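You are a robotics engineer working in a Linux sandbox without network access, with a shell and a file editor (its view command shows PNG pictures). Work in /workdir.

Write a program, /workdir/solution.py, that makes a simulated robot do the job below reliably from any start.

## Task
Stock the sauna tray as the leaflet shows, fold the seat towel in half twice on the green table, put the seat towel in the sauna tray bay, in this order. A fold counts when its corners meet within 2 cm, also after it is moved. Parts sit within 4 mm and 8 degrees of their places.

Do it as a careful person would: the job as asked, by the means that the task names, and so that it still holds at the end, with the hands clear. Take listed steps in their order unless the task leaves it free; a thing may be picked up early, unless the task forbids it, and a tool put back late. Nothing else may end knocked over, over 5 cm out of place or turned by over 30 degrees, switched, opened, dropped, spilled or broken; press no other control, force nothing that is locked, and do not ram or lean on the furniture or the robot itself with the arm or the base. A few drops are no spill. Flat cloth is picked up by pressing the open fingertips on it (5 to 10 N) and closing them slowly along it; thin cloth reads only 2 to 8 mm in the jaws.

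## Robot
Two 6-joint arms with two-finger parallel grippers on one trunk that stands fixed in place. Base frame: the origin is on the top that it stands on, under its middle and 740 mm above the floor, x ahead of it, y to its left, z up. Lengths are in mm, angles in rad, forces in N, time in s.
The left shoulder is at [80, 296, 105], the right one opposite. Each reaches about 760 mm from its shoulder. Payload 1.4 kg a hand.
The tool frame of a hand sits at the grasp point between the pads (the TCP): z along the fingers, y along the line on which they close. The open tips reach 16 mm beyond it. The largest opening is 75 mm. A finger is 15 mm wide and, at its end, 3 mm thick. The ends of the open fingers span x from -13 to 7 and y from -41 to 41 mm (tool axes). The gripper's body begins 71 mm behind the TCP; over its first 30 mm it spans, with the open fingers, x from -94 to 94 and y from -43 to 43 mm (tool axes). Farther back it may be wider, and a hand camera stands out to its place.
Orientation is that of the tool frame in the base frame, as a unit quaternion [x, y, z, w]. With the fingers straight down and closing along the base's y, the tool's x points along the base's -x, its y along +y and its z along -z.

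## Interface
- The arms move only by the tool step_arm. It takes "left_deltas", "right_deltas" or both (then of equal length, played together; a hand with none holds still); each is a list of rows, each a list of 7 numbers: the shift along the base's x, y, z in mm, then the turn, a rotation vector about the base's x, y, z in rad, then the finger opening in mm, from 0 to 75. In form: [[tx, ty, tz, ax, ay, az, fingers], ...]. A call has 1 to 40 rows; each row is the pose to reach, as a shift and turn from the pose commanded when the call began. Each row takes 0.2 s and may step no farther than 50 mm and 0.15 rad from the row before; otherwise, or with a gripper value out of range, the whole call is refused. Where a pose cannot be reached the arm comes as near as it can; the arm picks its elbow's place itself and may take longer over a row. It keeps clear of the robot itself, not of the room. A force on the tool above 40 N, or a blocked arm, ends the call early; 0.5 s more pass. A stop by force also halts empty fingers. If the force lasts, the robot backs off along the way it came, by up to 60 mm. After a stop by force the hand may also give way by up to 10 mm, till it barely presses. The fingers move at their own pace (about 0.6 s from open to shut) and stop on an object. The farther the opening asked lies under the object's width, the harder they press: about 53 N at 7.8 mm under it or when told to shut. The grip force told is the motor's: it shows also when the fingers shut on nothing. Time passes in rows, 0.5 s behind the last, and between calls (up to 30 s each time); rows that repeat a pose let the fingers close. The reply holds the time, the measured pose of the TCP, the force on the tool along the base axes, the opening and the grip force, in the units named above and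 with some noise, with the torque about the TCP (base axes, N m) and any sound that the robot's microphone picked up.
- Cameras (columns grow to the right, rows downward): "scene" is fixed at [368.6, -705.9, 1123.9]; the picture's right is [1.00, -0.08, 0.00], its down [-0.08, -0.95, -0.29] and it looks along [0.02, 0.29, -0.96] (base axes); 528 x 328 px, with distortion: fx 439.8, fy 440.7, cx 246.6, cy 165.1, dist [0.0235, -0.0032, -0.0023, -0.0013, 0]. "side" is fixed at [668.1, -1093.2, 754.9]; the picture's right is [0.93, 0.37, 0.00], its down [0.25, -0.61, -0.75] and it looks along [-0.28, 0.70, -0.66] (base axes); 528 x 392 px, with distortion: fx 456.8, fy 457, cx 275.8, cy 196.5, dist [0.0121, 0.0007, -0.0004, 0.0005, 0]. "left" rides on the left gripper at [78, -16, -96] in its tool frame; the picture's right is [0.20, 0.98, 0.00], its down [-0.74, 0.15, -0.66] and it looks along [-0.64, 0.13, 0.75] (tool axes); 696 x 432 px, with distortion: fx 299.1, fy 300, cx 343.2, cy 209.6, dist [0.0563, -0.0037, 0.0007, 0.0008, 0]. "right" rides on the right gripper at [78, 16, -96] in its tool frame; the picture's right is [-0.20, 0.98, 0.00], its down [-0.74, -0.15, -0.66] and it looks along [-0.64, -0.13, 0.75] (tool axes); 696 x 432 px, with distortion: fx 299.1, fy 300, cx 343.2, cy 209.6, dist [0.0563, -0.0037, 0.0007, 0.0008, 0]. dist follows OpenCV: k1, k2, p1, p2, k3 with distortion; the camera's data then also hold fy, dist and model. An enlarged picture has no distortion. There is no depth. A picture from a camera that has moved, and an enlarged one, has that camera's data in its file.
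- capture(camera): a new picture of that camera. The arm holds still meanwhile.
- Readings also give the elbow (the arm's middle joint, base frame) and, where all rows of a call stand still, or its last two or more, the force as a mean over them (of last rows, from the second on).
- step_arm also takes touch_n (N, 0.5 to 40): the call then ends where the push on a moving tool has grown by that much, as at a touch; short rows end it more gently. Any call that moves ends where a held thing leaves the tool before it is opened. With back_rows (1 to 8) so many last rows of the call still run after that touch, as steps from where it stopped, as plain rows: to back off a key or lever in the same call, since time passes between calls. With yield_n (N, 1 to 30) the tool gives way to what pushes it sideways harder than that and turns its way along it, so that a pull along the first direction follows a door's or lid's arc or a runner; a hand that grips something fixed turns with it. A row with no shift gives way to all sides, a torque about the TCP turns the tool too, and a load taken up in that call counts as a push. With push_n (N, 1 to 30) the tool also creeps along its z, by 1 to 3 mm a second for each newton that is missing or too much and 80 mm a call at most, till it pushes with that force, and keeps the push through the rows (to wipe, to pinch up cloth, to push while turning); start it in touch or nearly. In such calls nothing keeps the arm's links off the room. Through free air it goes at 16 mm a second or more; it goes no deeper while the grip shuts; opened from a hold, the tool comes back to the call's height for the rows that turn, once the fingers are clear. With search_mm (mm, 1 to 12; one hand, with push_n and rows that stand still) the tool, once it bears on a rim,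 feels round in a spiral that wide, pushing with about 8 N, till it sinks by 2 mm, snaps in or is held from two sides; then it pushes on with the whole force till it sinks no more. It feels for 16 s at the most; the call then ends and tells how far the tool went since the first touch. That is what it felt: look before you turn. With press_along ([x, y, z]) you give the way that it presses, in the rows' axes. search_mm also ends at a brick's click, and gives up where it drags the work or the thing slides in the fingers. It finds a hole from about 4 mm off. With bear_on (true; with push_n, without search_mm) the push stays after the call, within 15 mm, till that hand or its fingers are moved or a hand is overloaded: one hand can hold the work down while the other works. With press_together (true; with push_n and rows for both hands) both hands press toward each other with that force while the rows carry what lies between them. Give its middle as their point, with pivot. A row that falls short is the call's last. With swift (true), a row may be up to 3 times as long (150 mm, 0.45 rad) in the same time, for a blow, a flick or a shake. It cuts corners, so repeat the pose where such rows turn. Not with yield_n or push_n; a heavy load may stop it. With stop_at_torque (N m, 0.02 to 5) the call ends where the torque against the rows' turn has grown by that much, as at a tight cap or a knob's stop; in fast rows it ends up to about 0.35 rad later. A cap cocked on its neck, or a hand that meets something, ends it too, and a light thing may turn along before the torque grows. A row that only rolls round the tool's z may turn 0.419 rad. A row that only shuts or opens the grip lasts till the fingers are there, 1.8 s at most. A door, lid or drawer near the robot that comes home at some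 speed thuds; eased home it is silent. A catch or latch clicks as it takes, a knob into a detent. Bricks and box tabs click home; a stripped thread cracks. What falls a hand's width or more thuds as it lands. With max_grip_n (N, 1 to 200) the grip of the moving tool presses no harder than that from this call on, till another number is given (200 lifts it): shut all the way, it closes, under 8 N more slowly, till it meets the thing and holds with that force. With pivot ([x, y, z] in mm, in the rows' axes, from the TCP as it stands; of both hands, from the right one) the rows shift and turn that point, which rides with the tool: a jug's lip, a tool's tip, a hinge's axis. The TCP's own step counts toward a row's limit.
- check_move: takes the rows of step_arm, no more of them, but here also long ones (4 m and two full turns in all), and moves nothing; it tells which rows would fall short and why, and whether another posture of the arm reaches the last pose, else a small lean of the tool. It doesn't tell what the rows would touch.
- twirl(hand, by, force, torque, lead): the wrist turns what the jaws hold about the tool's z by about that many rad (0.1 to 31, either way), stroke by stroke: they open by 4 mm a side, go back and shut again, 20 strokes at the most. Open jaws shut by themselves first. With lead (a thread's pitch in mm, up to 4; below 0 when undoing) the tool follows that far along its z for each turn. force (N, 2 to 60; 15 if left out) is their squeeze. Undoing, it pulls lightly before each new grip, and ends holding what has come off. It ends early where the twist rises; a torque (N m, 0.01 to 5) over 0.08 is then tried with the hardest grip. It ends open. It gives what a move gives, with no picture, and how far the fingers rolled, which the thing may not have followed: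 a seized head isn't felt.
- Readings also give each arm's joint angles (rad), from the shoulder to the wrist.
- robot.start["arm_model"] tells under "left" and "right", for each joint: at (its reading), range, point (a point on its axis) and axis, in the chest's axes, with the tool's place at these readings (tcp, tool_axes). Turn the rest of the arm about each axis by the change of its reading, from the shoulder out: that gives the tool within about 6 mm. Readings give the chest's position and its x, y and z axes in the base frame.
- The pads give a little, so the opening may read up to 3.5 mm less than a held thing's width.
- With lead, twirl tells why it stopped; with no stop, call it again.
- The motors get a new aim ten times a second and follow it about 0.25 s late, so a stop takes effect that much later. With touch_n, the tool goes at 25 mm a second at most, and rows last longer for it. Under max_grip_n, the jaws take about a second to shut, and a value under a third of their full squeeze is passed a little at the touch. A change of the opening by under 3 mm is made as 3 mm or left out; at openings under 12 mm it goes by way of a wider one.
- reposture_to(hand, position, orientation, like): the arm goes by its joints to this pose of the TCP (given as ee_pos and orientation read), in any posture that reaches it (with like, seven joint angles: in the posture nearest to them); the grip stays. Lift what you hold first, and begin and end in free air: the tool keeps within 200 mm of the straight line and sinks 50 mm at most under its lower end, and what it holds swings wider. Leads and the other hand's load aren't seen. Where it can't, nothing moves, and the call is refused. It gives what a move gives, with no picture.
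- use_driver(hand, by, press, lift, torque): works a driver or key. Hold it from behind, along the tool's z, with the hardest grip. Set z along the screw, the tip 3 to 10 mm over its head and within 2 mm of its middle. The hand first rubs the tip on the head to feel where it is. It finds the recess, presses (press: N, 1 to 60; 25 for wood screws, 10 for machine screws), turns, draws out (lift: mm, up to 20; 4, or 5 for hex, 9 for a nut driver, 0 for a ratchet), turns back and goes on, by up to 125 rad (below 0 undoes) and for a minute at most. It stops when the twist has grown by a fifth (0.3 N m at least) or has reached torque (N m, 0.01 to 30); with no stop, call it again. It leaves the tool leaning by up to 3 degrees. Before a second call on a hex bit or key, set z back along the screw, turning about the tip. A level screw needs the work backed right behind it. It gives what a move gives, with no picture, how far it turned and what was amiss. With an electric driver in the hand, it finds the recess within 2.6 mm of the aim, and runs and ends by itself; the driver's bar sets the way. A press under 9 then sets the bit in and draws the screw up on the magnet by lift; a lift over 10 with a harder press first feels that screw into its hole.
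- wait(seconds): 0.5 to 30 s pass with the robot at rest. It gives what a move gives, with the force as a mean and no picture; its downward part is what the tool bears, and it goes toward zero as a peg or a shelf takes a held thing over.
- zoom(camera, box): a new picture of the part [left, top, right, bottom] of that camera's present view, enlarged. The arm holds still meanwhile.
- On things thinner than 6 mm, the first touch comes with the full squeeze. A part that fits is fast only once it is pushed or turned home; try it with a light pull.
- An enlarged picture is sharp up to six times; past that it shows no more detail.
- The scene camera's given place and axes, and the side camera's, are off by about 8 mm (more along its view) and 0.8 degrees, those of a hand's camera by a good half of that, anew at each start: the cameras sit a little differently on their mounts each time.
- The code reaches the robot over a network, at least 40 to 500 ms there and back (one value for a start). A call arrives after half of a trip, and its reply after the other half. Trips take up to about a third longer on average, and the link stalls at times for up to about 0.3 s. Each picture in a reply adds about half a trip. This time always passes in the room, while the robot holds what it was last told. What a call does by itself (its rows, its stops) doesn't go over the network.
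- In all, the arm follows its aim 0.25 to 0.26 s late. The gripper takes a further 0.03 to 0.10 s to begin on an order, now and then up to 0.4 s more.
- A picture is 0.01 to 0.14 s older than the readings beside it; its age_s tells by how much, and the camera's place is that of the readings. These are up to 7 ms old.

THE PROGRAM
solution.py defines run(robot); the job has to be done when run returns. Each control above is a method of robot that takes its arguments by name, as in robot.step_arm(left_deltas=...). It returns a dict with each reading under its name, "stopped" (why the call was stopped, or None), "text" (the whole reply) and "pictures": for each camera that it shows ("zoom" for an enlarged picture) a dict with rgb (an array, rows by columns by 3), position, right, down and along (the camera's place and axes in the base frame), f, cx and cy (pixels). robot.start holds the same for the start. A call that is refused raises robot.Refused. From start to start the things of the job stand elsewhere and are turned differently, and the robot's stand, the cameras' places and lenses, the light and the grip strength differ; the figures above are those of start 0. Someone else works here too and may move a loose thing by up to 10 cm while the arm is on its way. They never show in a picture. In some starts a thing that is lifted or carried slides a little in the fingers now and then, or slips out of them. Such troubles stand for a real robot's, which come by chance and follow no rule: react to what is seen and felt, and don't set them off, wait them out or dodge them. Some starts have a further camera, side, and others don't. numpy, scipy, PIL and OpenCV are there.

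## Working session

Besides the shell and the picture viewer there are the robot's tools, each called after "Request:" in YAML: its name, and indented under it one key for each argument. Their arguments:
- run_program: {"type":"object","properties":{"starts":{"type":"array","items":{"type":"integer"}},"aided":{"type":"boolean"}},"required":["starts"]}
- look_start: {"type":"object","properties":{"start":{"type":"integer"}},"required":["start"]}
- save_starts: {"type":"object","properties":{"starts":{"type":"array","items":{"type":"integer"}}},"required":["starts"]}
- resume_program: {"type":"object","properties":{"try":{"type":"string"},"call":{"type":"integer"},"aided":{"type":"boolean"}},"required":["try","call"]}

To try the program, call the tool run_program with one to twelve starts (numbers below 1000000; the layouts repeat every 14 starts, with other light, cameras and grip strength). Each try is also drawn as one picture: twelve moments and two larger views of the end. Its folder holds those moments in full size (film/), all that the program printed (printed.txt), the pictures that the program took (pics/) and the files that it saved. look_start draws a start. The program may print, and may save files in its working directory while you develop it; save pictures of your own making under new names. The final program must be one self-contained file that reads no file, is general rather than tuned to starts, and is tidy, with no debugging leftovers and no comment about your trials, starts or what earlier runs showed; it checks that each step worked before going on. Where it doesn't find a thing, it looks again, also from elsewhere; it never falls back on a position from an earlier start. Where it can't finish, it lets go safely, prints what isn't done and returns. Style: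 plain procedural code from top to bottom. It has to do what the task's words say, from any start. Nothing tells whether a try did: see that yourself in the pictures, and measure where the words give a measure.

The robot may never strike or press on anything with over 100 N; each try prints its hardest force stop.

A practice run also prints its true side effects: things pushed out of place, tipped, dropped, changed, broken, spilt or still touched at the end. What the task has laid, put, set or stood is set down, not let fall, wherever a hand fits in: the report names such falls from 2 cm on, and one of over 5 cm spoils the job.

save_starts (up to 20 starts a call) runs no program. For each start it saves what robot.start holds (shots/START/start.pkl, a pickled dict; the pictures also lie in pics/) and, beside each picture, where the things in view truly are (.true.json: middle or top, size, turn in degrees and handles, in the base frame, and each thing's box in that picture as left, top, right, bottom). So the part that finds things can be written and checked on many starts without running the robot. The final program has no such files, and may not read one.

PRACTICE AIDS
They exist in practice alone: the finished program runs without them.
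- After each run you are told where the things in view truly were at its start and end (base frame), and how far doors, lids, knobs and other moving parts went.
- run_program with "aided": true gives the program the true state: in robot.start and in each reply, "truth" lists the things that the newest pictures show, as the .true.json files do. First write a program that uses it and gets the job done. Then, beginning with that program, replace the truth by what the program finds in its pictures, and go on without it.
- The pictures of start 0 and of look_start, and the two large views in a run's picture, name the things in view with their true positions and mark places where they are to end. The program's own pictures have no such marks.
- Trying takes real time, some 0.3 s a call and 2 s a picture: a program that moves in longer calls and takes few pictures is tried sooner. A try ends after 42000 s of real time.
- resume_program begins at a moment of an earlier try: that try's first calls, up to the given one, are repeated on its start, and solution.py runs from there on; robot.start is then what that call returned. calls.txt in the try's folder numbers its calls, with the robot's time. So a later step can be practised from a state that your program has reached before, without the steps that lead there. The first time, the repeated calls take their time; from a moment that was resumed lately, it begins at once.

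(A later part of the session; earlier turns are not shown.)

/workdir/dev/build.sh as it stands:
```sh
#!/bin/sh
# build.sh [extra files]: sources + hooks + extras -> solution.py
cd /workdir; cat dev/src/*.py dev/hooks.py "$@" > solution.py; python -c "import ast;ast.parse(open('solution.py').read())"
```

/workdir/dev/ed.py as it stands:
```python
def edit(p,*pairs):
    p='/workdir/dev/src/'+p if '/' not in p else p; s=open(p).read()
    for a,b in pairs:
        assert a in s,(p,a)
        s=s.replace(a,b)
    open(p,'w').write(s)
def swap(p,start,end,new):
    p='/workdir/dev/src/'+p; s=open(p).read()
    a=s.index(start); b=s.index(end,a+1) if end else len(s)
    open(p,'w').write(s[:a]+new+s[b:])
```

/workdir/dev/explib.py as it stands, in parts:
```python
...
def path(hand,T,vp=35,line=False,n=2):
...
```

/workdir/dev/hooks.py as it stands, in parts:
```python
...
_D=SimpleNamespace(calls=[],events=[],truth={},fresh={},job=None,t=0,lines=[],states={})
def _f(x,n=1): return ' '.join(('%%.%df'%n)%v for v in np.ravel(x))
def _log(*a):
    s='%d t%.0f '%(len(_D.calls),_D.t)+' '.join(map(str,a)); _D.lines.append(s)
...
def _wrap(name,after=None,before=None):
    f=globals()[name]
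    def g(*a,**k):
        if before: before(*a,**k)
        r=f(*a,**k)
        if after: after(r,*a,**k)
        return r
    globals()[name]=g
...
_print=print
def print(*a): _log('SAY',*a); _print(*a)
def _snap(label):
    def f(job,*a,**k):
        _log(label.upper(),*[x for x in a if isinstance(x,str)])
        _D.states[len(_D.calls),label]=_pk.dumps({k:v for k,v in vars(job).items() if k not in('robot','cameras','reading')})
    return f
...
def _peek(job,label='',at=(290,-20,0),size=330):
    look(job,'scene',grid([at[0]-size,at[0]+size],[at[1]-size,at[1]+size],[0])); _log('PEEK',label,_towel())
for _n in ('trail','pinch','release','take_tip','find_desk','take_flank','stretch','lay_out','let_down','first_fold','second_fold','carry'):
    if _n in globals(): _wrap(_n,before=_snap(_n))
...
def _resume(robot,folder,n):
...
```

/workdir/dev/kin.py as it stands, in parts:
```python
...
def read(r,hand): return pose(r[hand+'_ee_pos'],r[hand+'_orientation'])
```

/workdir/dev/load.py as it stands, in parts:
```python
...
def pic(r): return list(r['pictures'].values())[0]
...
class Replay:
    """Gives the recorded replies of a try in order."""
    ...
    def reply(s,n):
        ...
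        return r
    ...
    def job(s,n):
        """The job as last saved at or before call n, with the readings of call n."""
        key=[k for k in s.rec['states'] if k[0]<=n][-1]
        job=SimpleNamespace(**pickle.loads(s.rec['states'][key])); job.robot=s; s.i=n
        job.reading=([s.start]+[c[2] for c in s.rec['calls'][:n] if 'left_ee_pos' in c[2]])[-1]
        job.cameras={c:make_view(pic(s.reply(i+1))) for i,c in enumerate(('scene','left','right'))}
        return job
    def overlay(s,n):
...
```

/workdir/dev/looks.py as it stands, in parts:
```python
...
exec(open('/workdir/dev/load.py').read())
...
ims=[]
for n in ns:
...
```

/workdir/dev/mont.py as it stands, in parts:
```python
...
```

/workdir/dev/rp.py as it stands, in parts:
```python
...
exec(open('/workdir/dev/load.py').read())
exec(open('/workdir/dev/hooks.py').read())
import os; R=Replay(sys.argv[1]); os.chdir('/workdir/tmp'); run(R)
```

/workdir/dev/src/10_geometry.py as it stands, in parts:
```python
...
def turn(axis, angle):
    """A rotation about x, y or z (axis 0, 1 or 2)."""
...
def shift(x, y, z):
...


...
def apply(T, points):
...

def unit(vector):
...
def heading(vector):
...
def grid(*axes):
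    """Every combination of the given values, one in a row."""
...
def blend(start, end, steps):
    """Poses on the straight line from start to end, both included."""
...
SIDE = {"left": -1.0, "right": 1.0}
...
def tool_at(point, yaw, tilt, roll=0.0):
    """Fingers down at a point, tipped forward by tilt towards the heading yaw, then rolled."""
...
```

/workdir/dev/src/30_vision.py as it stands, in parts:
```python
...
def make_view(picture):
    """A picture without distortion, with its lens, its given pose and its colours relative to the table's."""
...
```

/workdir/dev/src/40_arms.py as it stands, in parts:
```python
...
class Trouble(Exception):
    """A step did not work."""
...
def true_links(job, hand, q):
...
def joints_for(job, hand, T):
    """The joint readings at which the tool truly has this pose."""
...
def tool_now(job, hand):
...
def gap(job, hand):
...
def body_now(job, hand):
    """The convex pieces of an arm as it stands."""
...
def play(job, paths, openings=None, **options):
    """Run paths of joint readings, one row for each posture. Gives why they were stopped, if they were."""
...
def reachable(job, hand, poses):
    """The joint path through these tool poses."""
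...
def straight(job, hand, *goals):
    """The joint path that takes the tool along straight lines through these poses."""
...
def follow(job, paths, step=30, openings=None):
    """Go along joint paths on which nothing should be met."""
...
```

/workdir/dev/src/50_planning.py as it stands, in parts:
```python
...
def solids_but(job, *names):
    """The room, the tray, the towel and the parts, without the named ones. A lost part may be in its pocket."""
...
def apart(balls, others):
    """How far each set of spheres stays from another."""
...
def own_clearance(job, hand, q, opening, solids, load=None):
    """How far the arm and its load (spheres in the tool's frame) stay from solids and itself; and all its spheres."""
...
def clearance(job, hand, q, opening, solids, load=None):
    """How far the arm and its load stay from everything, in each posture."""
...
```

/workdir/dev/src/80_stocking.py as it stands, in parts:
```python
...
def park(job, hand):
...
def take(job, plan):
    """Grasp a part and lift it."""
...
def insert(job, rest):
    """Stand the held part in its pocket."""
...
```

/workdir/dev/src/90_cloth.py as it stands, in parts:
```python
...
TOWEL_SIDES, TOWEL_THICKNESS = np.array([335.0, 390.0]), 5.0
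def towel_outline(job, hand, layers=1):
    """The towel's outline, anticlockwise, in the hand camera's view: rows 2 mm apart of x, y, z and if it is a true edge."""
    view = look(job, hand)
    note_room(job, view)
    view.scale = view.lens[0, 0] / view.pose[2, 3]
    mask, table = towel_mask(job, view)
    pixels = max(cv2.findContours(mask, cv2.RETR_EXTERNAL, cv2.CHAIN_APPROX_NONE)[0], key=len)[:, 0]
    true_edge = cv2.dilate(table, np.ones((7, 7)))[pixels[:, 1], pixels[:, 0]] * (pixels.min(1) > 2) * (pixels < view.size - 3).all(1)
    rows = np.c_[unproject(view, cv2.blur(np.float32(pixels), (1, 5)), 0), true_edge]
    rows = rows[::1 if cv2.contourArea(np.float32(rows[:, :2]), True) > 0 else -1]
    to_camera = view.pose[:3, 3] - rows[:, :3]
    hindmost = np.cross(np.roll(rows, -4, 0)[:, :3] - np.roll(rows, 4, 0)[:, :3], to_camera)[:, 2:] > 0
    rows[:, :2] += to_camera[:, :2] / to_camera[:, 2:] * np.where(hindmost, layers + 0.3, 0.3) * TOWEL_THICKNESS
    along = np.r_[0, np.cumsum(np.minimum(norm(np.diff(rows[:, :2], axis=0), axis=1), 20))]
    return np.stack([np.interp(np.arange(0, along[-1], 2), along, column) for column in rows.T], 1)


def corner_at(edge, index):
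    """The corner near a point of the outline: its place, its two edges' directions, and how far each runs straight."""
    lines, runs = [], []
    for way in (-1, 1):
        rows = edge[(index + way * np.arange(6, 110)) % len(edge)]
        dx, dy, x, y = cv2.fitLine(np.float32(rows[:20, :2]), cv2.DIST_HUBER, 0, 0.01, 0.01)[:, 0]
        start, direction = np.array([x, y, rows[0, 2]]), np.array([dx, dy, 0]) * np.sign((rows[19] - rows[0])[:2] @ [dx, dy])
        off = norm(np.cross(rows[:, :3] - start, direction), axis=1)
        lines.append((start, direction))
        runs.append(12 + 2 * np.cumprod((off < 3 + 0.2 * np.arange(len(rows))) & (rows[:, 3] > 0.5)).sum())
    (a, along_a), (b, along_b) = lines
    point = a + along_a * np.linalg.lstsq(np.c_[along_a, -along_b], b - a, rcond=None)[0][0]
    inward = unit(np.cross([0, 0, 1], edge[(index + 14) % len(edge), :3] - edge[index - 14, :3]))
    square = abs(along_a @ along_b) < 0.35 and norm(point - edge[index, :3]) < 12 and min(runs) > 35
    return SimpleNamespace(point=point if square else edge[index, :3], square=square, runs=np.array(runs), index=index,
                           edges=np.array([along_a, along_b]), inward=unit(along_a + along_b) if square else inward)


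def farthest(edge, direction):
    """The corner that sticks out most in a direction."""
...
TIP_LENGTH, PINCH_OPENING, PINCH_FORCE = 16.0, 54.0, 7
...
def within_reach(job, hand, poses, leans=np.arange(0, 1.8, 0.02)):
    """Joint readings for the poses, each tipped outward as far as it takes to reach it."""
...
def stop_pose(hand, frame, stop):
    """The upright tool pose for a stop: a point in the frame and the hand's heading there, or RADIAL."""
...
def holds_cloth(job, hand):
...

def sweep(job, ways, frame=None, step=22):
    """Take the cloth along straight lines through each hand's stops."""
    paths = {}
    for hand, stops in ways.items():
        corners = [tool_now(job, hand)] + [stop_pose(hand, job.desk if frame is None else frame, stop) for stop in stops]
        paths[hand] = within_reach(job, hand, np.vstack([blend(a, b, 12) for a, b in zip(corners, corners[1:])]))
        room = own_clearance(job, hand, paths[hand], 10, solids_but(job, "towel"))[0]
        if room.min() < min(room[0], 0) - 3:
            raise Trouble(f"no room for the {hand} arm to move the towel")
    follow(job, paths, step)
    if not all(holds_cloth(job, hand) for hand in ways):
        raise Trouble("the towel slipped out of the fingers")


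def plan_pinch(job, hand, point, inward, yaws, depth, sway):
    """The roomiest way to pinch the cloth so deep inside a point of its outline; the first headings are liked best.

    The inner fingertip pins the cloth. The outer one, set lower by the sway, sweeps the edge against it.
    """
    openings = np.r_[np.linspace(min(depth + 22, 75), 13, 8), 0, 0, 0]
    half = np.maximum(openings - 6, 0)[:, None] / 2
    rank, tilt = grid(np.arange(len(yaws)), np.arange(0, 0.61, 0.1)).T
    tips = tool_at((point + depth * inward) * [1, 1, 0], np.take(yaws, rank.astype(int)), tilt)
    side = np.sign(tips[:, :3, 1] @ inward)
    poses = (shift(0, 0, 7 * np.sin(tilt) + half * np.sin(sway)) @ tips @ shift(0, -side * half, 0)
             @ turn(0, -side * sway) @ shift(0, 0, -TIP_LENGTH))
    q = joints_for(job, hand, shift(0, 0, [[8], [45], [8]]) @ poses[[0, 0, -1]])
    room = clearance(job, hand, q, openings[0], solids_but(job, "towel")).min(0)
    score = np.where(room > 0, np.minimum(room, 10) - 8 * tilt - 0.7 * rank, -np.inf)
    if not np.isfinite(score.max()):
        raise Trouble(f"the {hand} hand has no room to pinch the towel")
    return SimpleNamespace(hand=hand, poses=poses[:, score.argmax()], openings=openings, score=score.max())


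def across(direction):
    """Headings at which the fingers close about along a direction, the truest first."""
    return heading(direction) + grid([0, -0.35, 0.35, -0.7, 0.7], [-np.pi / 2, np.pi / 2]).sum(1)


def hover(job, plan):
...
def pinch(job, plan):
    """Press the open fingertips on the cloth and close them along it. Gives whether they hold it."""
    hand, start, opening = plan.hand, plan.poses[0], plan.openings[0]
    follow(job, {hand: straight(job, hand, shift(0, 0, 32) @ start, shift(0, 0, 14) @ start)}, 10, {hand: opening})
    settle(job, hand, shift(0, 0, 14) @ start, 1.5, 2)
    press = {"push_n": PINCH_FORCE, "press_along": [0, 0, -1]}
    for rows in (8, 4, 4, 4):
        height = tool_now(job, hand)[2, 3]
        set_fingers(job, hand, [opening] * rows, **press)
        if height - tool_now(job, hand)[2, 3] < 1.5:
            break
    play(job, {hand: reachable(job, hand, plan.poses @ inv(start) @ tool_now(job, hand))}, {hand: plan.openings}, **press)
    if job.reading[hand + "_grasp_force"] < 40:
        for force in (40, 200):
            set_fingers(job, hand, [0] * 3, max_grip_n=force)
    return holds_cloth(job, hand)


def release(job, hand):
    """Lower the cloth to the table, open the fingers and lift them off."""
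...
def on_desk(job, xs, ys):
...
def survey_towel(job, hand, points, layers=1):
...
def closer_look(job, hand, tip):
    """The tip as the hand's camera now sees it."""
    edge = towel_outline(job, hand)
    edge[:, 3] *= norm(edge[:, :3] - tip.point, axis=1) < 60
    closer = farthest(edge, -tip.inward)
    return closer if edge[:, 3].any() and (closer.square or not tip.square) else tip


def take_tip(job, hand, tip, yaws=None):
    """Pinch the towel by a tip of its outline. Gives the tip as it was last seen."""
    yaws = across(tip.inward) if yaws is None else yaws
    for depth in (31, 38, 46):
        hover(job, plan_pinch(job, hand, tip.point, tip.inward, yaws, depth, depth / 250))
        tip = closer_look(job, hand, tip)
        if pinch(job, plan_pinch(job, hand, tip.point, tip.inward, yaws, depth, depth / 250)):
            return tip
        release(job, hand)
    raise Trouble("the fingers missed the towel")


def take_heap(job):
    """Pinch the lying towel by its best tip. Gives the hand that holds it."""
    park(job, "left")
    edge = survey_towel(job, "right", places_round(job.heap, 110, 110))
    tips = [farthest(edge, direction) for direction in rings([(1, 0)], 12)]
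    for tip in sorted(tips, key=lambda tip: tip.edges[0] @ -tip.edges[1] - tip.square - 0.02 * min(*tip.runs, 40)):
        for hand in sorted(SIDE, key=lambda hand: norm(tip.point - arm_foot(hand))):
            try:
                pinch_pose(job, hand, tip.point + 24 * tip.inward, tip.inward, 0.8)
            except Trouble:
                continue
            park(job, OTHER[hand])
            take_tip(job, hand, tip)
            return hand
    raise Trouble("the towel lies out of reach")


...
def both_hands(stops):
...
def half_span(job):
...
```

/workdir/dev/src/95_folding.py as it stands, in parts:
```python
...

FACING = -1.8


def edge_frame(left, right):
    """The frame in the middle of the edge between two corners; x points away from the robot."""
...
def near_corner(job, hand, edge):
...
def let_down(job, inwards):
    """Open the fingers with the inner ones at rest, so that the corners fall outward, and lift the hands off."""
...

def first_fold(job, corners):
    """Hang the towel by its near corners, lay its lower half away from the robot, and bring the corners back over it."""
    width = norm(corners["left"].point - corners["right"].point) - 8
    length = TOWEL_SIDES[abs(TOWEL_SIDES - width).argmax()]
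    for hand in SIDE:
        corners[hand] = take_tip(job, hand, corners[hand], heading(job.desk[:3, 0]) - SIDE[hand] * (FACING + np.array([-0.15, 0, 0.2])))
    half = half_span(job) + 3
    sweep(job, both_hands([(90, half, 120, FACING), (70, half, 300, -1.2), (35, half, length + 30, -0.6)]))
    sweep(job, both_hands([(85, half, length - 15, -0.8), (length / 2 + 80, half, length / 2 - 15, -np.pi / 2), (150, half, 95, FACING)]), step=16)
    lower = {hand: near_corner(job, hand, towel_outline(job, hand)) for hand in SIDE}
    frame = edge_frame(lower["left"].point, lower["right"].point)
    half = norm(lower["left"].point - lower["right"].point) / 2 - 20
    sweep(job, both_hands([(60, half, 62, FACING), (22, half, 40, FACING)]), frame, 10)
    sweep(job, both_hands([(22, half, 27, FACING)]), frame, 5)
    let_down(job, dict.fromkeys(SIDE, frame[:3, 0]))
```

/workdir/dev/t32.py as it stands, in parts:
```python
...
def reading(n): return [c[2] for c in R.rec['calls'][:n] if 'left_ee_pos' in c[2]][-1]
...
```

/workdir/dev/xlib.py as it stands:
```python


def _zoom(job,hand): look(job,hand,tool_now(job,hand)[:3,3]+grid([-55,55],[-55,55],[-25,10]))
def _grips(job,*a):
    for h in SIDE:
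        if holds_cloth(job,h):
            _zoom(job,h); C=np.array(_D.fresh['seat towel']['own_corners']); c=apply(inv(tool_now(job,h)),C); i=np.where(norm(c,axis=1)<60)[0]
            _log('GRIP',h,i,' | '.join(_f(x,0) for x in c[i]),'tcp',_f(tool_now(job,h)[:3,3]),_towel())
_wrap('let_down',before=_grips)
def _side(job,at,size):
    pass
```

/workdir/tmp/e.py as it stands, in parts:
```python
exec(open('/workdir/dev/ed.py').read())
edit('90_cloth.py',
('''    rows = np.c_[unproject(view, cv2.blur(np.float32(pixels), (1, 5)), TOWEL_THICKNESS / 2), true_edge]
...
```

```bash
cd /workdir && python - <<'E'
exec(open('/workdir/dev/ed.py').read())
swap('90_cloth.py','def sweep(','def plan_pinch(','''def draw(job, goals, step=22):
    """Take the cloth along straight lines through each hand's poses."""
    paths = {}
    for hand, poses in goals.items():
        corners = [tool_now(job, hand), *poses]
        paths[hand] = within_reach(job, hand, np.vstack([blend(a, b, 12) for a, b in zip(corners, corners[1:])]))
        room = own_clearance(job, hand, paths[hand], 10, solids_but(job, "towel"))[0]
        if room.min() < min(room[0], 0) - 3:
            raise Trouble(f"no room for the {hand} arm to move the towel")
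    follow(job, paths, step)
    if not all(holds_cloth(job, hand) for hand in goals):
        raise Trouble("the towel slipped out of the fingers")


def sweep(job, ways, frame=None, step=22):
    """Take the cloth through each hand's stops, which are given in the desk's frame or another."""
    frame = job.desk if frame is None else frame
    draw(job, {hand: [stop_pose(hand, frame, stop) for stop in stops] for hand, stops in ways.items()}, step)


''')
edit('90_cloth.py',
('''return SimpleNamespace(hand=hand, poses=poses[:, score.argmax()], openings=openings, score=score.max())''',
'''return SimpleNamespace(hand=hand, poses=poses[:, score.argmax()], openings=openings, score=score.max(),
                           point=point, inside=depth * inward)'''),
('''Gives whether they hold it."""
    hand, start''','''Gives whether they hold it.

    The plan's way from the outline to the grip is put right for where the fingers came down.
    """
    hand, start'''),
('''    play(job, {hand: reachable(job, hand, plan.poses @ inv(start)''','''    plan.inside = plan.inside + (tool_now(job, hand) - start)[:3, 3] * [1, 1, 0]
    play(job, {hand: reachable(job, hand, plan.poses @ inv(start)'''),
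('''Gives the tip as it was last seen."""''','''Gives the plan that worked."""'''),
('''        if pinch(job, plan_pinch(job, hand, tip.point, tip.inward, yaws, depth, depth / 250)):
            return tip
''','''        plan = plan_pinch(job, hand, tip.point, tip.inward, yaws, depth, depth / 250)
        if pinch(job, plan):
            return plan
'''))
swap('95_folding.py','def first_fold(',None,'''def first_fold(job, corners):
    """Hang the towel by its near corners, lay its lower half away from the robot, and bring the corners back over it.

    The upper half is laid a little to the right: in the second fold it goes inside, and creeps to the left.
    """
    picked = edge_frame(corners["left"].point, corners["right"].point)
    length = TOWEL_SIDES[abs(TOWEL_SIDES + 8 - norm(corners["left"].point - corners["right"].point)).argmax()]
    inside = {}
    for hand in SIDE:
        yaws = heading(picked[:3, 0]) - SIDE[hand] * (FACING + np.array([-0.15, 0, 0.2]))
        inside[hand] = take_tip(job, hand, corners[hand], yaws).inside @ picked[:3, :3]
    half = half_span(job) + 3
    sweep(job, both_hands([(90, half, 120, FACING), (70, half, 300, -1.2), (25, half, length + 30, -0.6)]))
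    sweep(job, both_hands([(70, half, length - 15, -0.8), (length / 2 + 65, half, length / 2 - 15, -np.pi / 2), (135, half, 95, FACING)]), step=16)
    lower = {hand: near_corner(job, hand, towel_outline(job, hand)) for hand in SIDE}
    frame = edge_frame(lower["left"].point, lower["right"].point)
    goals = {hand: (lower[hand].point - frame[:3, 3]) @ frame[:3, :3] + inside[hand] - [0, CREEP / 2, 0] for hand in SIDE}
    for stops, step in (([(40, 62), (0, 40)], 10), ([(0, 27)], 5)):
        sweep(job, {hand: [(x + more, y, z, -SIDE[hand] * FACING) for more, z in stops] for hand, (x, y, _) in goals.items()}, frame, step)
    let_down(job, dict.fromkeys(SIDE, frame[:3, 0]))


def end_frames(job, edge):
    """Frames at the near corners of the left and right end of the folded towel; x runs along the end, away from the robot."""
    frames = []
    for side in (1, -1):
        near, far = (farthest(edge, job.desk[:3, :3] @ unit(np.array([x, side, 0]))).point for x in (-1, 1))
        frames.append(shift(*near) @ turn(2, heading(far - near)))
    return frames


def swayed(frame, rows):
    """Poses with the fingers closing across the frame's x, for rows of the fingertips' place and their sway to the left."""
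    rows = np.array(rows, float)
    return frame @ tool_at(rows[:, :3], 0, 0) @ turn(0, -rows[:, 3]) @ shift(0, 0, -TIP_LENGTH)


def second_fold(job):
    """Pinch the left end of the once folded towel and carry it over onto the right end."""
    park(job, "left")
    left, right = end_frames(job, survey_towel(job, "right", on_desk(job, [40, 260], [-180, 180]), 2))
    plan = plan_pinch(job, "right", apply(left, np.array([[ALONG, 0, 0]]))[0], -left[:3, 1], [heading(left[:3, 0])], 36, 0.25)
    hover(job, plan)
    if not pinch(job, plan):
        raise Trouble("the fingers missed the towel")
    along, depth, _ = plan.inside @ left[:3, :3] * [1, -1, 1] + [ALONG, 0, 0]
    x, y, length = along - SHRINK, depth + SHORT, norm((left - right)[:3, 3])
    draw(job, {"right": swayed(right, [(x, length - 70, 70, -0.1), (x, length / 2, 150, 0.2), (x, 85, 105, 0.6), (x, y + 12, 60, SWAY)])}, 14)
    draw(job, {"right": swayed(right, [(x, y, 36, SWAY), (x, y, 22, SWAY)])}, 7)
    slip_out(job, -right[:3, 1])


def slip_out(job, outward):
    """Open the leaning fingers with the lower one at rest, and draw that one out from under the cloth."""
    tool, openings = tool_now(job, "right"), np.array([14, 20, 26])
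    poses = tool @ shift(0, np.sign(tool[2, 1]) * (openings - gap(job, "right")) / 2, 0)
    play(job, {"right": reachable(job, "right", poses)}, {"right": openings})
    away = shift(*45 * outward) @ poses[-1]
    follow(job, {"right": straight(job, "right", away)}, 8)
    follow(job, {"right": within_reach(job, "right", blend(away, shift(0, 0, 70) @ away, 6))})
''')
edit('95_folding.py',('FACING = -1.8\n','FACING, CREEP = -1.8, 18.0\nALONG, SHRINK, SHORT, SWAY = 90, 6, 0, 0.8\n'))
edit('/workdir/dev/hooks.py',("'second_fold','carry'","'second_fold','slip_out','carry'"))
E
cat >> dev/xlib.py <<'E'
_wrap('slip_out',before=_grips)
def _report(job,label):
    C=np.array(_D.fresh['seat towel']['own_corners']); c=(C-C.mean(0))@job.desk[:3,:3]; c[:,2]=C[:,2]
    _log('STACK',label,' | '.join(_f(x,0) for x in c[np.argsort(c[:,2])]),'max %.0f'%norm(c[:,None,:2]-c[:,:2],axis=2).max()); _print(_D.lines[-1])
E
cat > dev/x3.py <<'E'
def _main(robot):
    job=_resume(robot,'035_start2',370)
    job.desk=shift(160,-145,0)@turn(2,0.3)
    edge=survey_towel(job,'right',grid([200,300],[-260,90],[0]))
    first_fold(job,{h:near_corner(job,h,edge) for h in SIDE})
    second_fold(job)
    edge=survey_towel(job,'right',on_desk(job,[40,260],[-180,0]),4); _report(job,'fold2')
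    _peek(job,at=on_desk(job,[150],[-90])[0],size=130)
    _snap('end')(job)
E
sh dev/build.sh dev/xlib.py dev/x3.py
```

```text
(no output)
```

Request:
resume_program:
  try: "035_start2"
  call: 370
  aided: true

```text
start 2: the program ran to its end; ended at 771 s after 62 calls; force stops 0; side effects: none; picture: runs/042_start2/film.png
truly, at the start (base frame, mm): tar shampoo bottle middle [453.0, -198.0, 57.0], turned -25.0 degrees; lotion bottle middle [154.0, -330.0, 52.0], turned 131.0 degrees; birch scent bottle middle [250.0, -316.0, 49.0], turned -47.0 degrees; sauna honey bottle middle [179.0, -428.0, 40.0], turned -138.0 degrees; tar soap bar middle [300.0, -375.0, 35.0], turned 103.0 degrees; sauna sand timer middle [482.0, -267.0, 9.0], turned -44.0 degrees; nail brush middle [354.0, -253.0, 43.0], turned -136.0 degrees; pumice stone middle [242.0, -461.0, 38.0], turned 78.0 degrees; seat towel middle [217.0, -139.0, 21.0], its own corners [[182.0, -137.0, 3.0], [99.0, -172.0, 3.0], [236.0, -263.0, 3.0], [270.0, 8.0, 3.0]], 29% lying open; green table top [375.0, -191.0, 0.0], turned -45.0 degrees; sauna tray bay top [541.0, -463.0, 5.0], turned -45.0 degrees; sauna tray middle [502.0, -502.0, 15.0], turned -45.0 degrees
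truly, at the end (base frame, mm): tar shampoo bottle middle [466.0, -675.0, 63.0], turned -69.0 degrees; lotion bottle middle [330.0, -537.0, 58.0], turned 11.0 degrees; birch scent bottle middle [420.0, -629.0, 55.0], turned 147.0 degrees; sauna honey bottle middle [378.0, -584.0, 46.0], turned 117.0 degrees; tar soap bar middle [504.0, -628.0, 41.0], turned 135.0 degrees; sauna sand timer middle [458.0, -583.0, 71.0], turned -45.0 degrees; nail brush middle [418.0, -540.0, 49.0], turned -45.0 degrees; pumice stone middle [372.0, -497.0, 44.0], turned 134.0 degrees; seat towel middle [329.0, -172.0, 13.0], its own corners [[306.0, -272.0, 15.0], [270.0, -282.0, 12.0], [267.0, -285.0, 3.0], [292.0, -258.0, 19.0]], 27% lying open; green table top [375.0, -191.0, 0.0], turned -45.0 degrees; sauna tray bay top [541.0, -463.0, 5.0], turned -45.0 degrees
431 t770 STACK fold2 -19 -5 3 | -15 -3 12 | 22 -4 15 | 13 13 19 max 41
432 t770 END cpu 1 8
```

```bash
cd /workdir && grep -v "  step" runs/042_start2/log.txt | cut -c1-200 | tail -32; grep "  step" runs/042_start2/log.txt | tail -14 | cut -c1-120; python dev/looks.py 042_start2 3 520 400 440
```

```text
376 t654 TAKE_TIP left
380 t665  outline left 1646 TRUE 211 78 3 | 248 -253 3 | 384 -182 8 | 424 130 4 open 0.73
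380 t665  corner 209 73 square 92 runs [54 64] true#0 err -2.1 -4.7 -3.0
380 t665 PINCH
388 t680 PINCHED left 2.4 -0.8 1.3 3.9 yaw -105 lean 7
388 t680 TAKE_TIP right
392 t690  outline right 799 TRUE 235 69 9 | 248 -253 3 | 384 -182 8 | 424 131 4 open 0.73
392 t690  corner 246 -255 square 90 runs [64 62] true#1 err -1.5 -1.7 -3.0
392 t690 PINCH
399 t703 PINCHED right 2.4 1.6 -1.1 0.4 yaw -242 lean 7
405 t723  outline left 622 TRUE 246 49 85 | 335 -250 89 | 268 -287 3 | 151 28 6 open 0.56
405 t723  corner 143 26 square 90 runs [134 218] true#3 err -7.7 -2.5 -6.0
406 t723  outline right 656 TRUE 246 49 85 | 335 -250 89 | 268 -287 3 | 151 28 6 open 0.56
406 t723  corner 264 -285 square 94 runs [194 220] true#2 err -4.2 1.5 -3.0
409 t728 GRIP left [0 3] 12 2 12 | 27 -19 19 tcp 174.3 4.1 27.1 TRUE 175 16 15 | 283 -269 20 | 269 -286 3 | 152 28 8 open 0.51
410 t728 GRIP right [1 2] 5 -0 8 | 11 21 25 tcp 279.6 -264.7 27.7 TRUE 175 16 15 | 283 -269 20 | 269 -286 3 | 152 28 8 open 0.51
410 t728 LET_DOWN
412 t732 SECOND_FOLD
415 t740  outline right 641 TRUE 157 23 16 | 271 -283 12 | 268 -286 3 | 153 28 7 open 0.51
415 t740  corner 150 30 square 88 runs [220 220] true#3 err -2.9 2.3 -7.0
415 t740  corner 333 93 BLUNT 35 runs [ 12 220] true#0 err 175.8 70.4 -16.0
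415 t740  corner 266 -286 square 96 runs [220 220] true#2 err -2.4 0.2 -3.0
415 t740  corner 451 -230 square 80 runs [136 122] true#1 err 179.5 52.6 -12.0
417 t743 PINCH
422 t752 PINCHED right 4.3 -0.6 2.9 4.4 yaw 18 lean 15
426 t762 GRIP right [0 3] 39 -31 -2 | 48 -16 7 tcp 340.6 -237.4 35.9 TRUE 309 -270 15 | 270 -282 12 | 268 -285 3 | 296 -257 20 open 0.27
426 t762 SLIP_OUT
431 t770  outline right 350 TRUE 306 -272 15 | 270 -282 12 | 267 -285 3 | 292 -258 19 open 0.27
431 t770 STACK fold2 -19 -5 3 | -15 -3 12 | 22 -4 15 | 13 13 19 max 41
432 t770 PEEK  TRUE 306 -272 15 | 270 -282 12 | 267 -285 3 | 292 -258 19 open 0.27
432 t770 END
432 t770 END cpu 1 8
416 t741   step l 1 d -2.6 0.4 -2.3 at 165 201 286 F 1 -0 1 gap 44.3 0.0  
417 t743   step r 6 d 6.3 159.0 -103.4 at 236 60 71 F -2 -3 0 gap 74.8 0.1  
418 t744   step r 4 d 1.2 -3.4 -30.4 at 235 56 41 F 0 2 0 gap 57.8 0.2  
419 t745   step r 1 d 1.8 0.7 -1.1 at 237 57 41 F 1 2 0 gap 57.8 0.1  
420 t748   step r 8 d 0.0 0.0 0.0 at 237 57 28 F -1 2 6 gap 57.8 0.1 {'push_n': 7} 
421 t749   step r 4 d 0.0 0.0 0.0 at 237 57 28 F -0 2 10 gap 57.8 0.2 {'push_n': 7} 
422 t752   step r 11 d 8.5 -24.6 -6.5 at 245 35 24 F -1 0 5 gap 4.3 55.7 {'push_n': 7} 
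423 t757   step r 20 d 69.2 -182.3 119.5 at 316 -154 140 F -0 0 -1 gap 4.3 55.7  
424 t760   step r 9 d 21.3 -73.7 -67.2 at 337 -227 71 F -1 0 0 gap 4.3 55.9  
425 t762   step r 6 d 4.3 -12.7 -37.0 at 341 -238 37 F -0 1 0 gap 4.3 56.0  
427 t763   step r 3 d -2.1 7.3 7.9 at 340 -230 43 F 1 0 0 gap 26.5 0.1  
428 t765   step r 6 d 12.0 -43.0 1.8 at 353 -272 46 F -0 0 0 gap 26.5 0.1  
429 t767   step r 3 d -1.2 -2.2 69.6 at 351 -277 113 F 0 -1 1 gap 26.5 0.1  
430 t770   step r 14 d -2.6 113.2 188.3 at 346 -160 302 F -0 -1 -1 gap 26.5 0.1  
```

View /workdir/tmp/m.png

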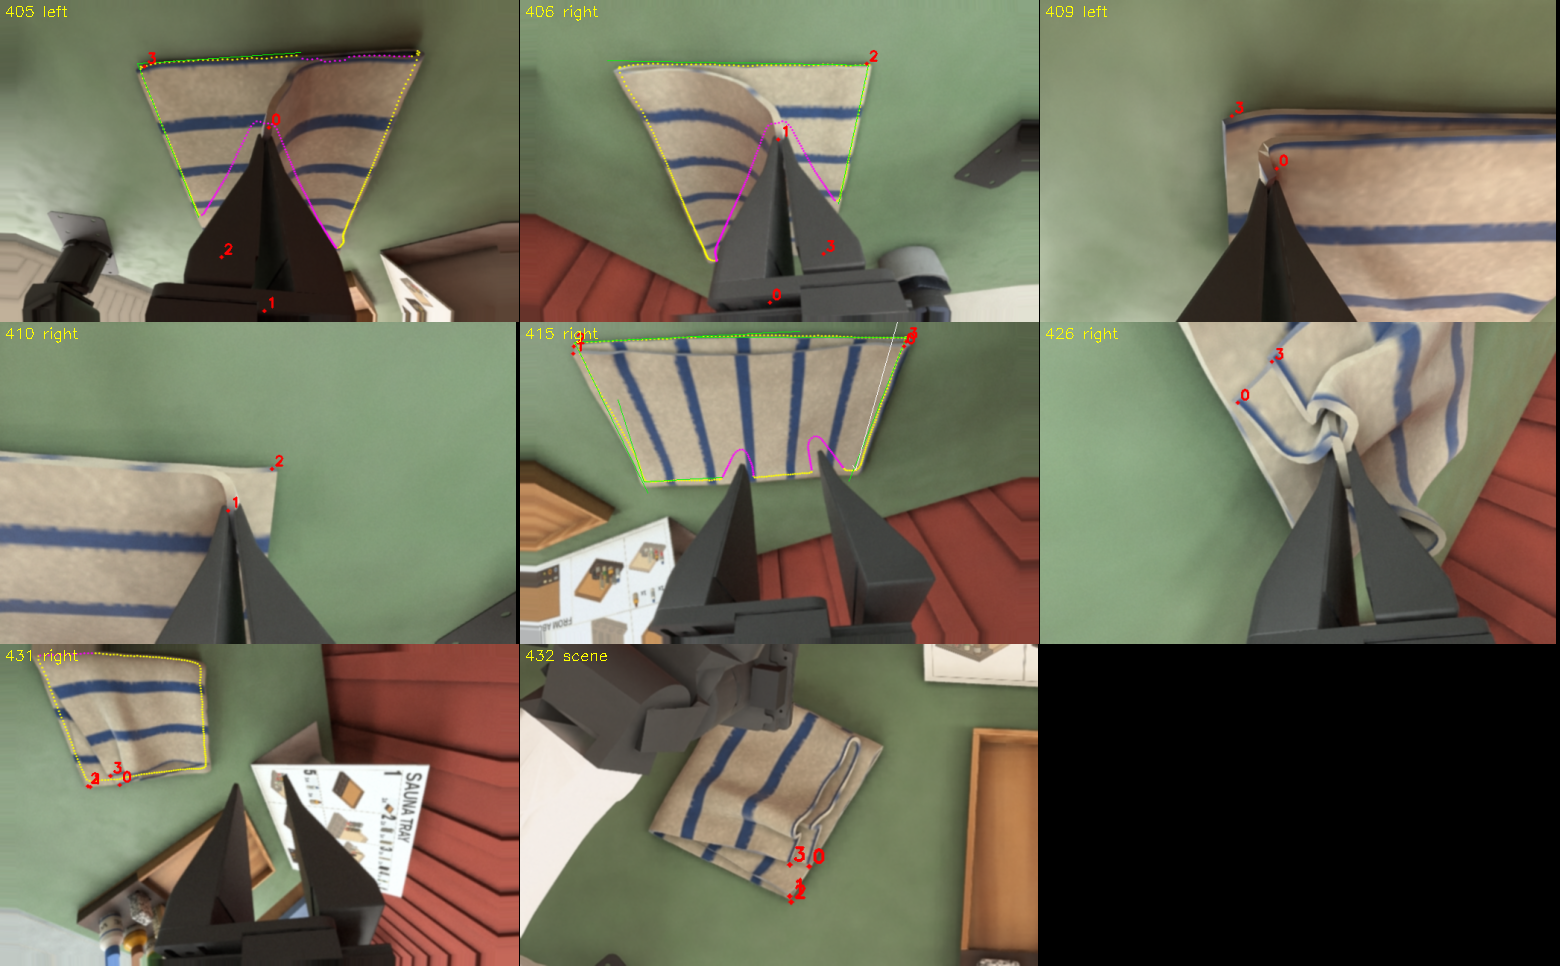

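```bash
cd /workdir
cat > dev/t35.py <<'E'
exec(open('/workdir/dev/load.py').read())
job=Replay('042_start2').job(412)
S=solids_but(job)
def body(h,T,op):
    q=joints_for(job,h,T); r,w=own_clearance(job,h,q,op,S); return np.minimum(r,(w[...,2]-w[...,3]).min(-1)+200),w,q
res=[]
for X,Y,yaw in grid([150,175,200],[-170,-145,-120],[0.15,0.3,0.45]):
    D=shift(X,Y,0)@turn(2,yaw)
    dh,t=grid([-0.6,-0.3,0,0.3,0.6],[0.2,0.3,0.4,0.5,0.6]).T
    out={}
    for h,x,hd in (('right',60+22,0),('left',255-22,np.pi)):
        T=D@tool_at(np.array([x,167-22,8.]),hd+dh,t)
        rs=[body(h,T@shift(0,s*24,-16),56) for s in (np.sign((inv(D)@T)[:,1,1]),0*t)]
        up=body(h,shift(0,0,45)@T@shift(0,0,-16),56)
        out[h]=(np.min([rs[0][0],rs[1][0],up[0]],0),rs[1][1])
    P=np.array([apart(out['right'][1][i][None,::2],out['left'][1][:,::2]) for i in range(len(t))])
    sc=np.minimum(np.minimum(out['right'][0][:,None],out['left'][0][None]),P-20)
    sc=np.minimum(sc,25)-15*(t[:,None]+t[None])-8*(abs(dh+0.3)[:,None]+abs(dh-0.3)[None])*0
    i,j=np.unravel_index(sc.argmax(),sc.shape)
    print(X,Y,yaw,'score %.0f'%sc[i,j],'right',dh[i],t[i],'%.0f'%out['right'][0][i],'left',dh[j],t[j],'%.0f'%out['left'][0][j],'pair %.0f'%P[i,j])
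E
python dev/t35.py
```

```text
Traceback (most recent call last):
  File "/workdir/dev/t35.py", line 2, in <module>
    job=Replay('042_start2').job(412)
  File "<string>", line 58, in job
  File "<string>", line 14, in pic
IndexError: list index out of range
```

```bash
cd /workdir && python - <<'E'
exec(open('/workdir/dev/ed.py').read())
edit('/workdir/dev/load.py',("        job.cameras={c:make_view(pic(s.reply(i+1))) for i,c in enumerate(('scene','left','right'))}\n",
"        k=min(s.file); job.cameras={c:make_view(pic(s.reply(i+k))) for i,c in enumerate(('scene','left','right'))}\n"))
E
python dev/t35.py
```

```text
150.0 -170.0 0.15 score 13 right -0.6 0.2 53 left 0.6 0.6 48 pair 52
150.0 -170.0 0.3 score 12 right 0.6 0.6 39 left 0.3 0.3 67 pair 46
150.0 -170.0 0.45 score 12 right 0.6 0.3 30 left 0.3 0.6 56 pair 46
150.0 -145.0 0.15 score 13 right -0.6 0.2 64 left 0.6 0.6 31 pair 52
150.0 -145.0 0.3 score 13 right -0.6 0.2 34 left 0.3 0.5 24 pair 46
150.0 -145.0 0.45 score 7 right 0.6 0.5 21 left 0.3 0.4 52 pair 44
150.0 -120.0 0.15 score 12 right -0.6 0.6 62 left 0.6 0.3 36 pair 47
150.0 -120.0 0.3 score 12 right -0.6 0.4 43 left 0.3 0.4 24 pair 46
150.0 -120.0 0.45 score 11 right -0.6 0.2 22 left 0.3 0.5 28 pair 46
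175.0 -170.0 0.15 score 13 right -0.6 0.2 76 left 0.6 0.6 30 pair 52
175.0 -170.0 0.3 score 14 right -0.6 0.2 44 left 0.3 0.5 31 pair 46
175.0 -170.0 0.45 score 12 right 0.6 0.3 51 left 0.3 0.6 38 pair 46
175.0 -145.0 0.15 score 12 right -0.6 0.6 69 left 0.6 0.3 35 pair 47
175.0 -145.0 0.3 score 12 right -0.6 0.6 35 left 0.3 0.3 31 pair 50
175.0 -145.0 0.45 score 12 right -0.6 0.2 22 left 0.3 0.5 27 pair 46
175.0 -120.0 0.15 score 10 right -0.3 0.6 46 left 0.6 0.2 28 pair 42
175.0 -120.0 0.3 score 9 right -0.6 0.6 54 left 0.6 0.3 23 pair 47
175.0 -120.0 0.45 score 11 right -0.6 0.5 24 left 0.6 0.4 28 pair 47
200.0 -170.0 0.15 score 13 right 0.0 0.6 38 left 0.6 0.2 44 pair 45
200.0 -170.0 0.3 score 13 right 0.3 0.6 34 left 0.3 0.2 40 pair 45
200.0 -170.0 0.45 score 14 right -0.6 0.2 34 left 0.3 0.5 26 pair 46
200.0 -145.0 0.15 score 13 right 0.0 0.6 42 left 0.6 0.2 27 pair 45
200.0 -145.0 0.3 score 11 right 0.3 0.6 24 left 0.3 0.2 23 pair 45
200.0 -145.0 0.45 score 12 right 0.6 0.6 58 left 0.3 0.3 25 pair 46
200.0 -120.0 0.15 score -1 right 0.0 0.5 52 left 0.6 0.2 10 pair 33
200.0 -120.0 0.3 score 3 right -0.6 0.6 70 left 0.6 0.2 15 pair 40
200.0 -120.0 0.45 score 8 right -0.6 0.6 36 left 0.6 0.2 28 pair 40
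```

```bash
cd /workdir && python - <<'E'
exec(open('/workdir/dev/ed.py').read())
swap('90_cloth.py','def draw(','def sweep(','''def draw(job, goals, step=22):
    """Take the cloth along straight lines through each hand's poses."""
    paths, bodies = {}, {hand: np.vstack(body_now(job, hand))[None, ::2] for hand in SIDE}
    for hand, poses in goals.items():
        corners = [tool_now(job, hand), *poses]
        paths[hand] = within_reach(job, hand, np.vstack([blend(a, b, 8) for a, b in zip(corners, corners[1:])]))
        room, body = own_clearance(job, hand, paths[hand], 10, solids_but(job, "towel"))
        bodies[hand] = body[:, ::2]
        if room.min() < min(room[0], 0) - 3:
            raise Trouble(f"no room for the {hand} arm to move the towel")
    if apart(bodies["left"], bodies["right"]).min() < 15:
        raise Trouble("the arms would meet")
    follow(job, paths, step)
    if not all(holds_cloth(job, hand) for hand in goals):
        raise Trouble("the towel slipped out of the fingers")


''')
swap('90_cloth.py','def plan_pinch(','def across(','''def plan_pinch(job, hand, tip, yaws, depth, least_tilt=0.0):
    """The roomiest way to pinch the cloth so deep inside a tip of its outline; the first headings are liked best.

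    The inner fingertip pins the cloth. The outer one, which is set lower, sweeps the edge against it.
    """
    openings, sway = np.r_[np.linspace(min(depth + 22, 75), 13, 8), 0, 0, 0], 0.07 + 0.07 * tip.layers
    half = np.maximum(openings - 6, 0)[:, None] / 2
    rank, tilt = grid(np.arange(len(yaws)), np.arange(least_tilt, 0.61, 0.1)).T
    tips = tool_at((tip.point + depth * tip.inward) * [1, 1, 0], np.take(yaws, rank.astype(int)), tilt)
    side = np.sign(tips[:, :3, 1] @ tip.inward)
    poses = (shift(0, 0, 7 * np.sin(tilt) + half * np.sin(sway)) @ tips @ shift(0, -side * half, 0)
             @ turn(0, -side * sway) @ shift(0, 0, -TIP_LENGTH))
    q = joints_for(job, hand, shift(0, 0, [[8], [45], [8]]) @ poses[[0, 0, -1]])
    room = clearance(job, hand, q, openings[0], solids_but(job, "towel")).min(0)
    score = np.where(room > 0, np.minimum(room, 12) - 8 * tilt - 0.7 * rank, -np.inf)
    if not np.isfinite(score.max()):
        raise Trouble(f"the {hand} hand has no room to pinch the towel")
    return SimpleNamespace(hand=hand, tip=tip, poses=poses[:, score.argmax()], openings=openings, score=score.max())


''')
edit('90_cloth.py',
('''    plan.inside = plan.inside + (tool_now(job, hand) - start)[:3, 3] * [1, 1, 0]
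''','''    plan.grip = shift(*(tool_now(job, hand) - start)[:2, 3], 0) @ plan.poses[-1]
'''),
('''    The plan's way from the outline to the grip is put right for where the fingers came down.''','''    The plan gains the grip: the pose in which the shut fingers stand on the cloth as it lay.'''),
('''    edge = towel_outline(job, hand)
    edge[:, 3] *= norm''','''    edge = towel_outline(job, hand, tip.layers)
    edge[:, 3] *= norm'''),
('''    return np.stack([np.interp(np.arange(0, along[-1], 2), along, column) for column in rows.T], 1)
''','''    rows[:, 2] = layers * TOWEL_THICKNESS
    return np.stack([np.interp(np.arange(0, along[-1], 2), along, column) for column in rows.T], 1)
'''),
('''index=index,
''','''layers=round(point[2] / TOWEL_THICKNESS),
'''))
swap('90_cloth.py','def take_tip(','def take_heap(','''def take_tip(job, hand, tip, yaws=None, least_tilt=0.0):
    """Pinch the towel by a tip of its outline, with all its layers. Gives the plan that worked."""
    yaws = across(tip.inward) if yaws is None else yaws
    for depth in np.array([28, 35, 43]) + 3 * tip.layers:
        hover(job, plan_pinch(job, hand, tip, yaws, depth, least_tilt))
        tip = closer_look(job, hand, tip)
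        plan = plan_pinch(job, hand, tip, yaws, depth, least_tilt)
        if pinch(job, plan) and gap(job, hand) > 2 * tip.layers - 1:
            return plan
        release(job, hand)
    raise Trouble("the fingers missed the towel")


''')
swap('95_folding.py','FACING, CREEP',None,'''def edge_frame(tips):
    """The frame on the table midway between the left and right hand's tips; x is square to the edge, ahead of the hands."""
    left, right = tips["left"].point, tips["right"].point
    return shift(*(left + right)[:2] / 2, 0) @ turn(2, heading(left - right) - np.pi / 2)


def corner_towards(job, edge, x, y):
    return farthest(edge, job.desk[:3, :3] @ unit(np.array([x, y, 0])))


def let_down(job, inwards):
    """Open the fingers with the inner ones at rest, so that the corners fall outward, and lift the hands off."""
    openings = np.linspace(14, 44, 4)
    tools = {hand: tool_now(job, hand) for hand in inwards}
    poses = {hand: tools[hand] @ shift(0, -np.sign(inward @ tools[hand][:3, 1]) * (openings - 4) / 2, 0) for hand, inward in inwards.items()}
    play(job, {hand: within_reach(job, hand, path) for hand, path in poses.items()}, dict.fromkeys(inwards, openings))
    follow(job, {hand: within_reach(job, hand, shift(0, 0, np.linspace(0, 70, 6)) @ path[-1]) for hand, path in poses.items()}, 14)


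def move_edge(job, grips, frames, forward=0.0, step=22):
    """Take the held edge through these frames; the hands, which face each other, are turned forward by so much."""
    goals = {}
    for hand, grip in grips.items():
        place = shift(*grip[:3, 3])
        goals[hand] = frames @ shift(0, -3 * SIDE[hand], 0) @ place @ turn(2, -SIDE[hand] * np.array(forward)) @ inv(place) @ grip
    draw(job, goals, step)


def fold(job, corners, length):
    """Hang the towel by two corners, lay its lower half away from the robot, and bring the corners back over it."""
    layers, plans = corners["left"].layers, {}
    for hand in SIDE:
        yaws = heading(edge_frame(corners)[:3, 0]) + SIDE[hand] * (np.pi / 2 + np.linspace(0.35, -0.4, 6))
        plans[hand] = take_tip(job, hand, corners[hand], yaws, 0.45 * (layers - 1))
    picked = edge_frame({hand: plan.tip for hand, plan in plans.items()})
    grips = {hand: inv(picked) @ plan.grip for hand, plan in plans.items()}
    rising = picked @ shift([20, 50, 60], 0, [90, 230, length + 10])
    move_edge(job, grips, np.vstack([rising, blend(rising[-1], job.desk @ shift(5, 0, length + 14), 4)[1:]]), [0, 0.4] + [0.9] * 5)
    move_edge(job, grips, job.desk @ shift([48, length / 2 + 43, 113], 0, [length - 31, length / 2 - 31, 80]), [0.8, 0.2, 0], 16)
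    lower = {hand: corner_towards(job, towel_outline(job, hand, layers), -1, -SIDE[hand]) for hand in SIDE}
    frame = edge_frame(lower)
    grips = {hand: shift(0, ((lower[hand].point @ frame[:3, 1]) - frame[:3, 3] @ frame[:3, 1]) - (plans[hand].tip.point - picked[:3, 3]) @ picked[:3, 1] + 2 * SIDE[hand], 0) @ grips[hand] for hand in SIDE}
    rest = 2 * layers * TOWEL_THICKNESS + 1
    move_edge(job, grips, frame @ shift([40, 0], 0, [rest + 35, rest + 13]), step=10)
    move_edge(job, grips, frame @ shift([0], 0, [rest]), step=5)
    let_down(job, dict.fromkeys(SIDE, frame[:3, 0]))


def second_fold(job):
    """Fold the strip that the first fold has left, taking it by its left end."""
    edge = survey_towel(job, "right", on_desk(job, [40, 260], [-180, 180]), 2)
    corners = {"left": corner_towards(job, edge, 1, 1), "right": corner_towards(job, edge, -1, 1)}
    length = norm(corners["right"].point - corner_towards(job, edge, -1, -1).point)
    fold(job, corners, TOWEL_SIDES[abs(TOWEL_SIDES - length).argmin()])
''')
edit('/workdir/dev/hooks.py',("'second_fold','slip_out','carry'","'second_fold','fold','carry'"))
edit('/workdir/dev/xlib.py',("_wrap('slip_out',before=_grips)\n",""))
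E
cat > dev/x3.py <<'E'
def _main(robot):
    job=_resume(robot,'042_start2',412)
    second_fold(job)
    park(job,'left')
    edge=survey_towel(job,'right',on_desk(job,[50,250],[-110,110]),4); _report(job,'fold2')
    _peek(job,at=on_desk(job,[150],[0])[0],size=130)
    _snap('end')(job)
E
sh dev/build.sh dev/xlib.py dev/x3.py
cat > dev/dry.py <<'E'
# kinematic stand-in for the robot: no pictures, arms go where told
exec(open('/workdir/dev/load.py').read())
def dry(job,verbose=True):
    G=globals()
    def play(job,paths,openings=None,**o):
        job.reading=dict(job.reading); b={h:np.vstack(body_now(job,h))[None,::2] for h in SIDE}; rs=[]
        for h,p in paths.items():
            op=np.broadcast_to((openings or {}).get(h,job.arms[h].opening),len(p))[-1]; job.arms[h].opening=op
            r,w=own_clearance(job,h,p,max(op,4),solids_but(job,'towel')); b[h]=w[:,::2]
            q=p[-1]
            if 'push_n' in o and len(set(np.round(p[:,0],6)))==1: q=joints_for(job,h,shift(0,0,min(0,24-true_links(job,h,q)[3][2,3]))@true_links(job,h,q)[3])
            job.reading[h+'_joint angles']=np.insert(q,2,0); job.reading[h+'_finger_gap']=op or job.dry_gap; job.reading[h+'_grasp_force']=55
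            T=tool_now(job,h); rs.append('%s %s lean %.0f room %.0f'%(h[0],T[:3,3].round(),np.degrees(np.arccos(-T[2,2])),r.min()))
        if verbose: print(len(p),' | '.join(rs),'pair %.0f'%apart(b['left'],b['right']).min())
    G['play']=play; job.dry_gap=4.3
def rect(T,sx,sy,layers):
    c=apply(T,np.array([[0,-sy/2,0],[sx,-sy/2,0],[sx,sy/2,0],[0,sy/2,0.]])); 
    P=np.vstack([np.linspace(a,b,int(norm(b-a)/2),endpoint=False) for a,b in zip(c,np.roll(c,-1,0))]); P[:,2]=5*layers
    return np.c_[P,np.ones(len(P))]
E
cat > dev/t36.py <<'E'
exec(open('/workdir/dev/dry.py').read())
job=Replay('042_start2').job(412); dry(job)
def towel_outline(job,hand,layers=1):
    if all(holds_cloth(job,h) for h in SIDE): return rect(job.desk@shift(55,0,0),170,195,layers)
    return rect(job.desk@shift(48,0,0),192,335,layers)
second_fold(job)
E
python dev/t36.py
```

```text
15 r [ 323. -152.  153.] lean 2 room 40 pair 52
31 r [-163. -559.  326.] lean 53 room 46 pair 71
13 l [315.  84.  67.] lean 28 room 42 pair 163
4 l [315.  84.  36.] lean 28 room 42 pair 362
8 l [315.  84.  24.] lean 28 room 42 pair 362
4 l [315.  84.  24.] lean 28 room 42 pair 361
11 l [328.  62.  19.] lean 28 room 42 pair 349
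39 r [181.  42.  67.] lean 34 room 35 pair 38
4 r [181.  42.  36.] lean 34 room 36 pair 32
8 r [181.  42.  24.] lean 34 room 36 pair 32
4 r [181.  42.  24.] lean 34 room 36 pair 28
11 r [179.  17.  19.] lean 34 room 14 pair 28Traceback (most recent call last):
  File "/workdir/dev/t36.py", line 6, in <module>
    second_fold(job)
    ~~~~~~~~~~~^^^^^
  File "/workdir/dev/src/95_folding.py", line 58, in second_fold
    fold(job, corners, TOWEL_SIDES[abs(TOWEL_SIDES - length).argmin()])
    ~~~~^^^^^^^^^^^^^^^^^^^^^^^^^^^^^^^^^^^^^^^^^^^^^^^^^^^^^^^^^^^^^^^
  File "/workdir/dev/src/95_folding.py", line 42, in fold
    move_edge(job, grips, np.vstack([rising, blend(rising[-1], job.desk @ shift(5, 0, length + 14), 4)[1:]]), [0, 0.4] + [0.9] * 5)
    ~~~~~~~~~^^^^^^^^^^^^^^^^^^^^^^^^^^^^^^^^^^^^^^^^^^^^^^^^^^^^^^^^^^^^^^^^^^^^^^^^^^^^^^^^^^^^^^^^^^^^^^^^^^^^^^^^^^^^^^^^^^^^^^
  File "/workdir/dev/src/95_folding.py", line 30, in move_edge
    draw(job, goals, step)
    ~~~~^^^^^^^^^^^^^^^^^^
  File "/workdir/dev/src/90_cloth.py", line 121, in draw
    raise Trouble(f"no room for the {hand} arm to move the towel")
Trouble: no room for the right arm to move the towel
```

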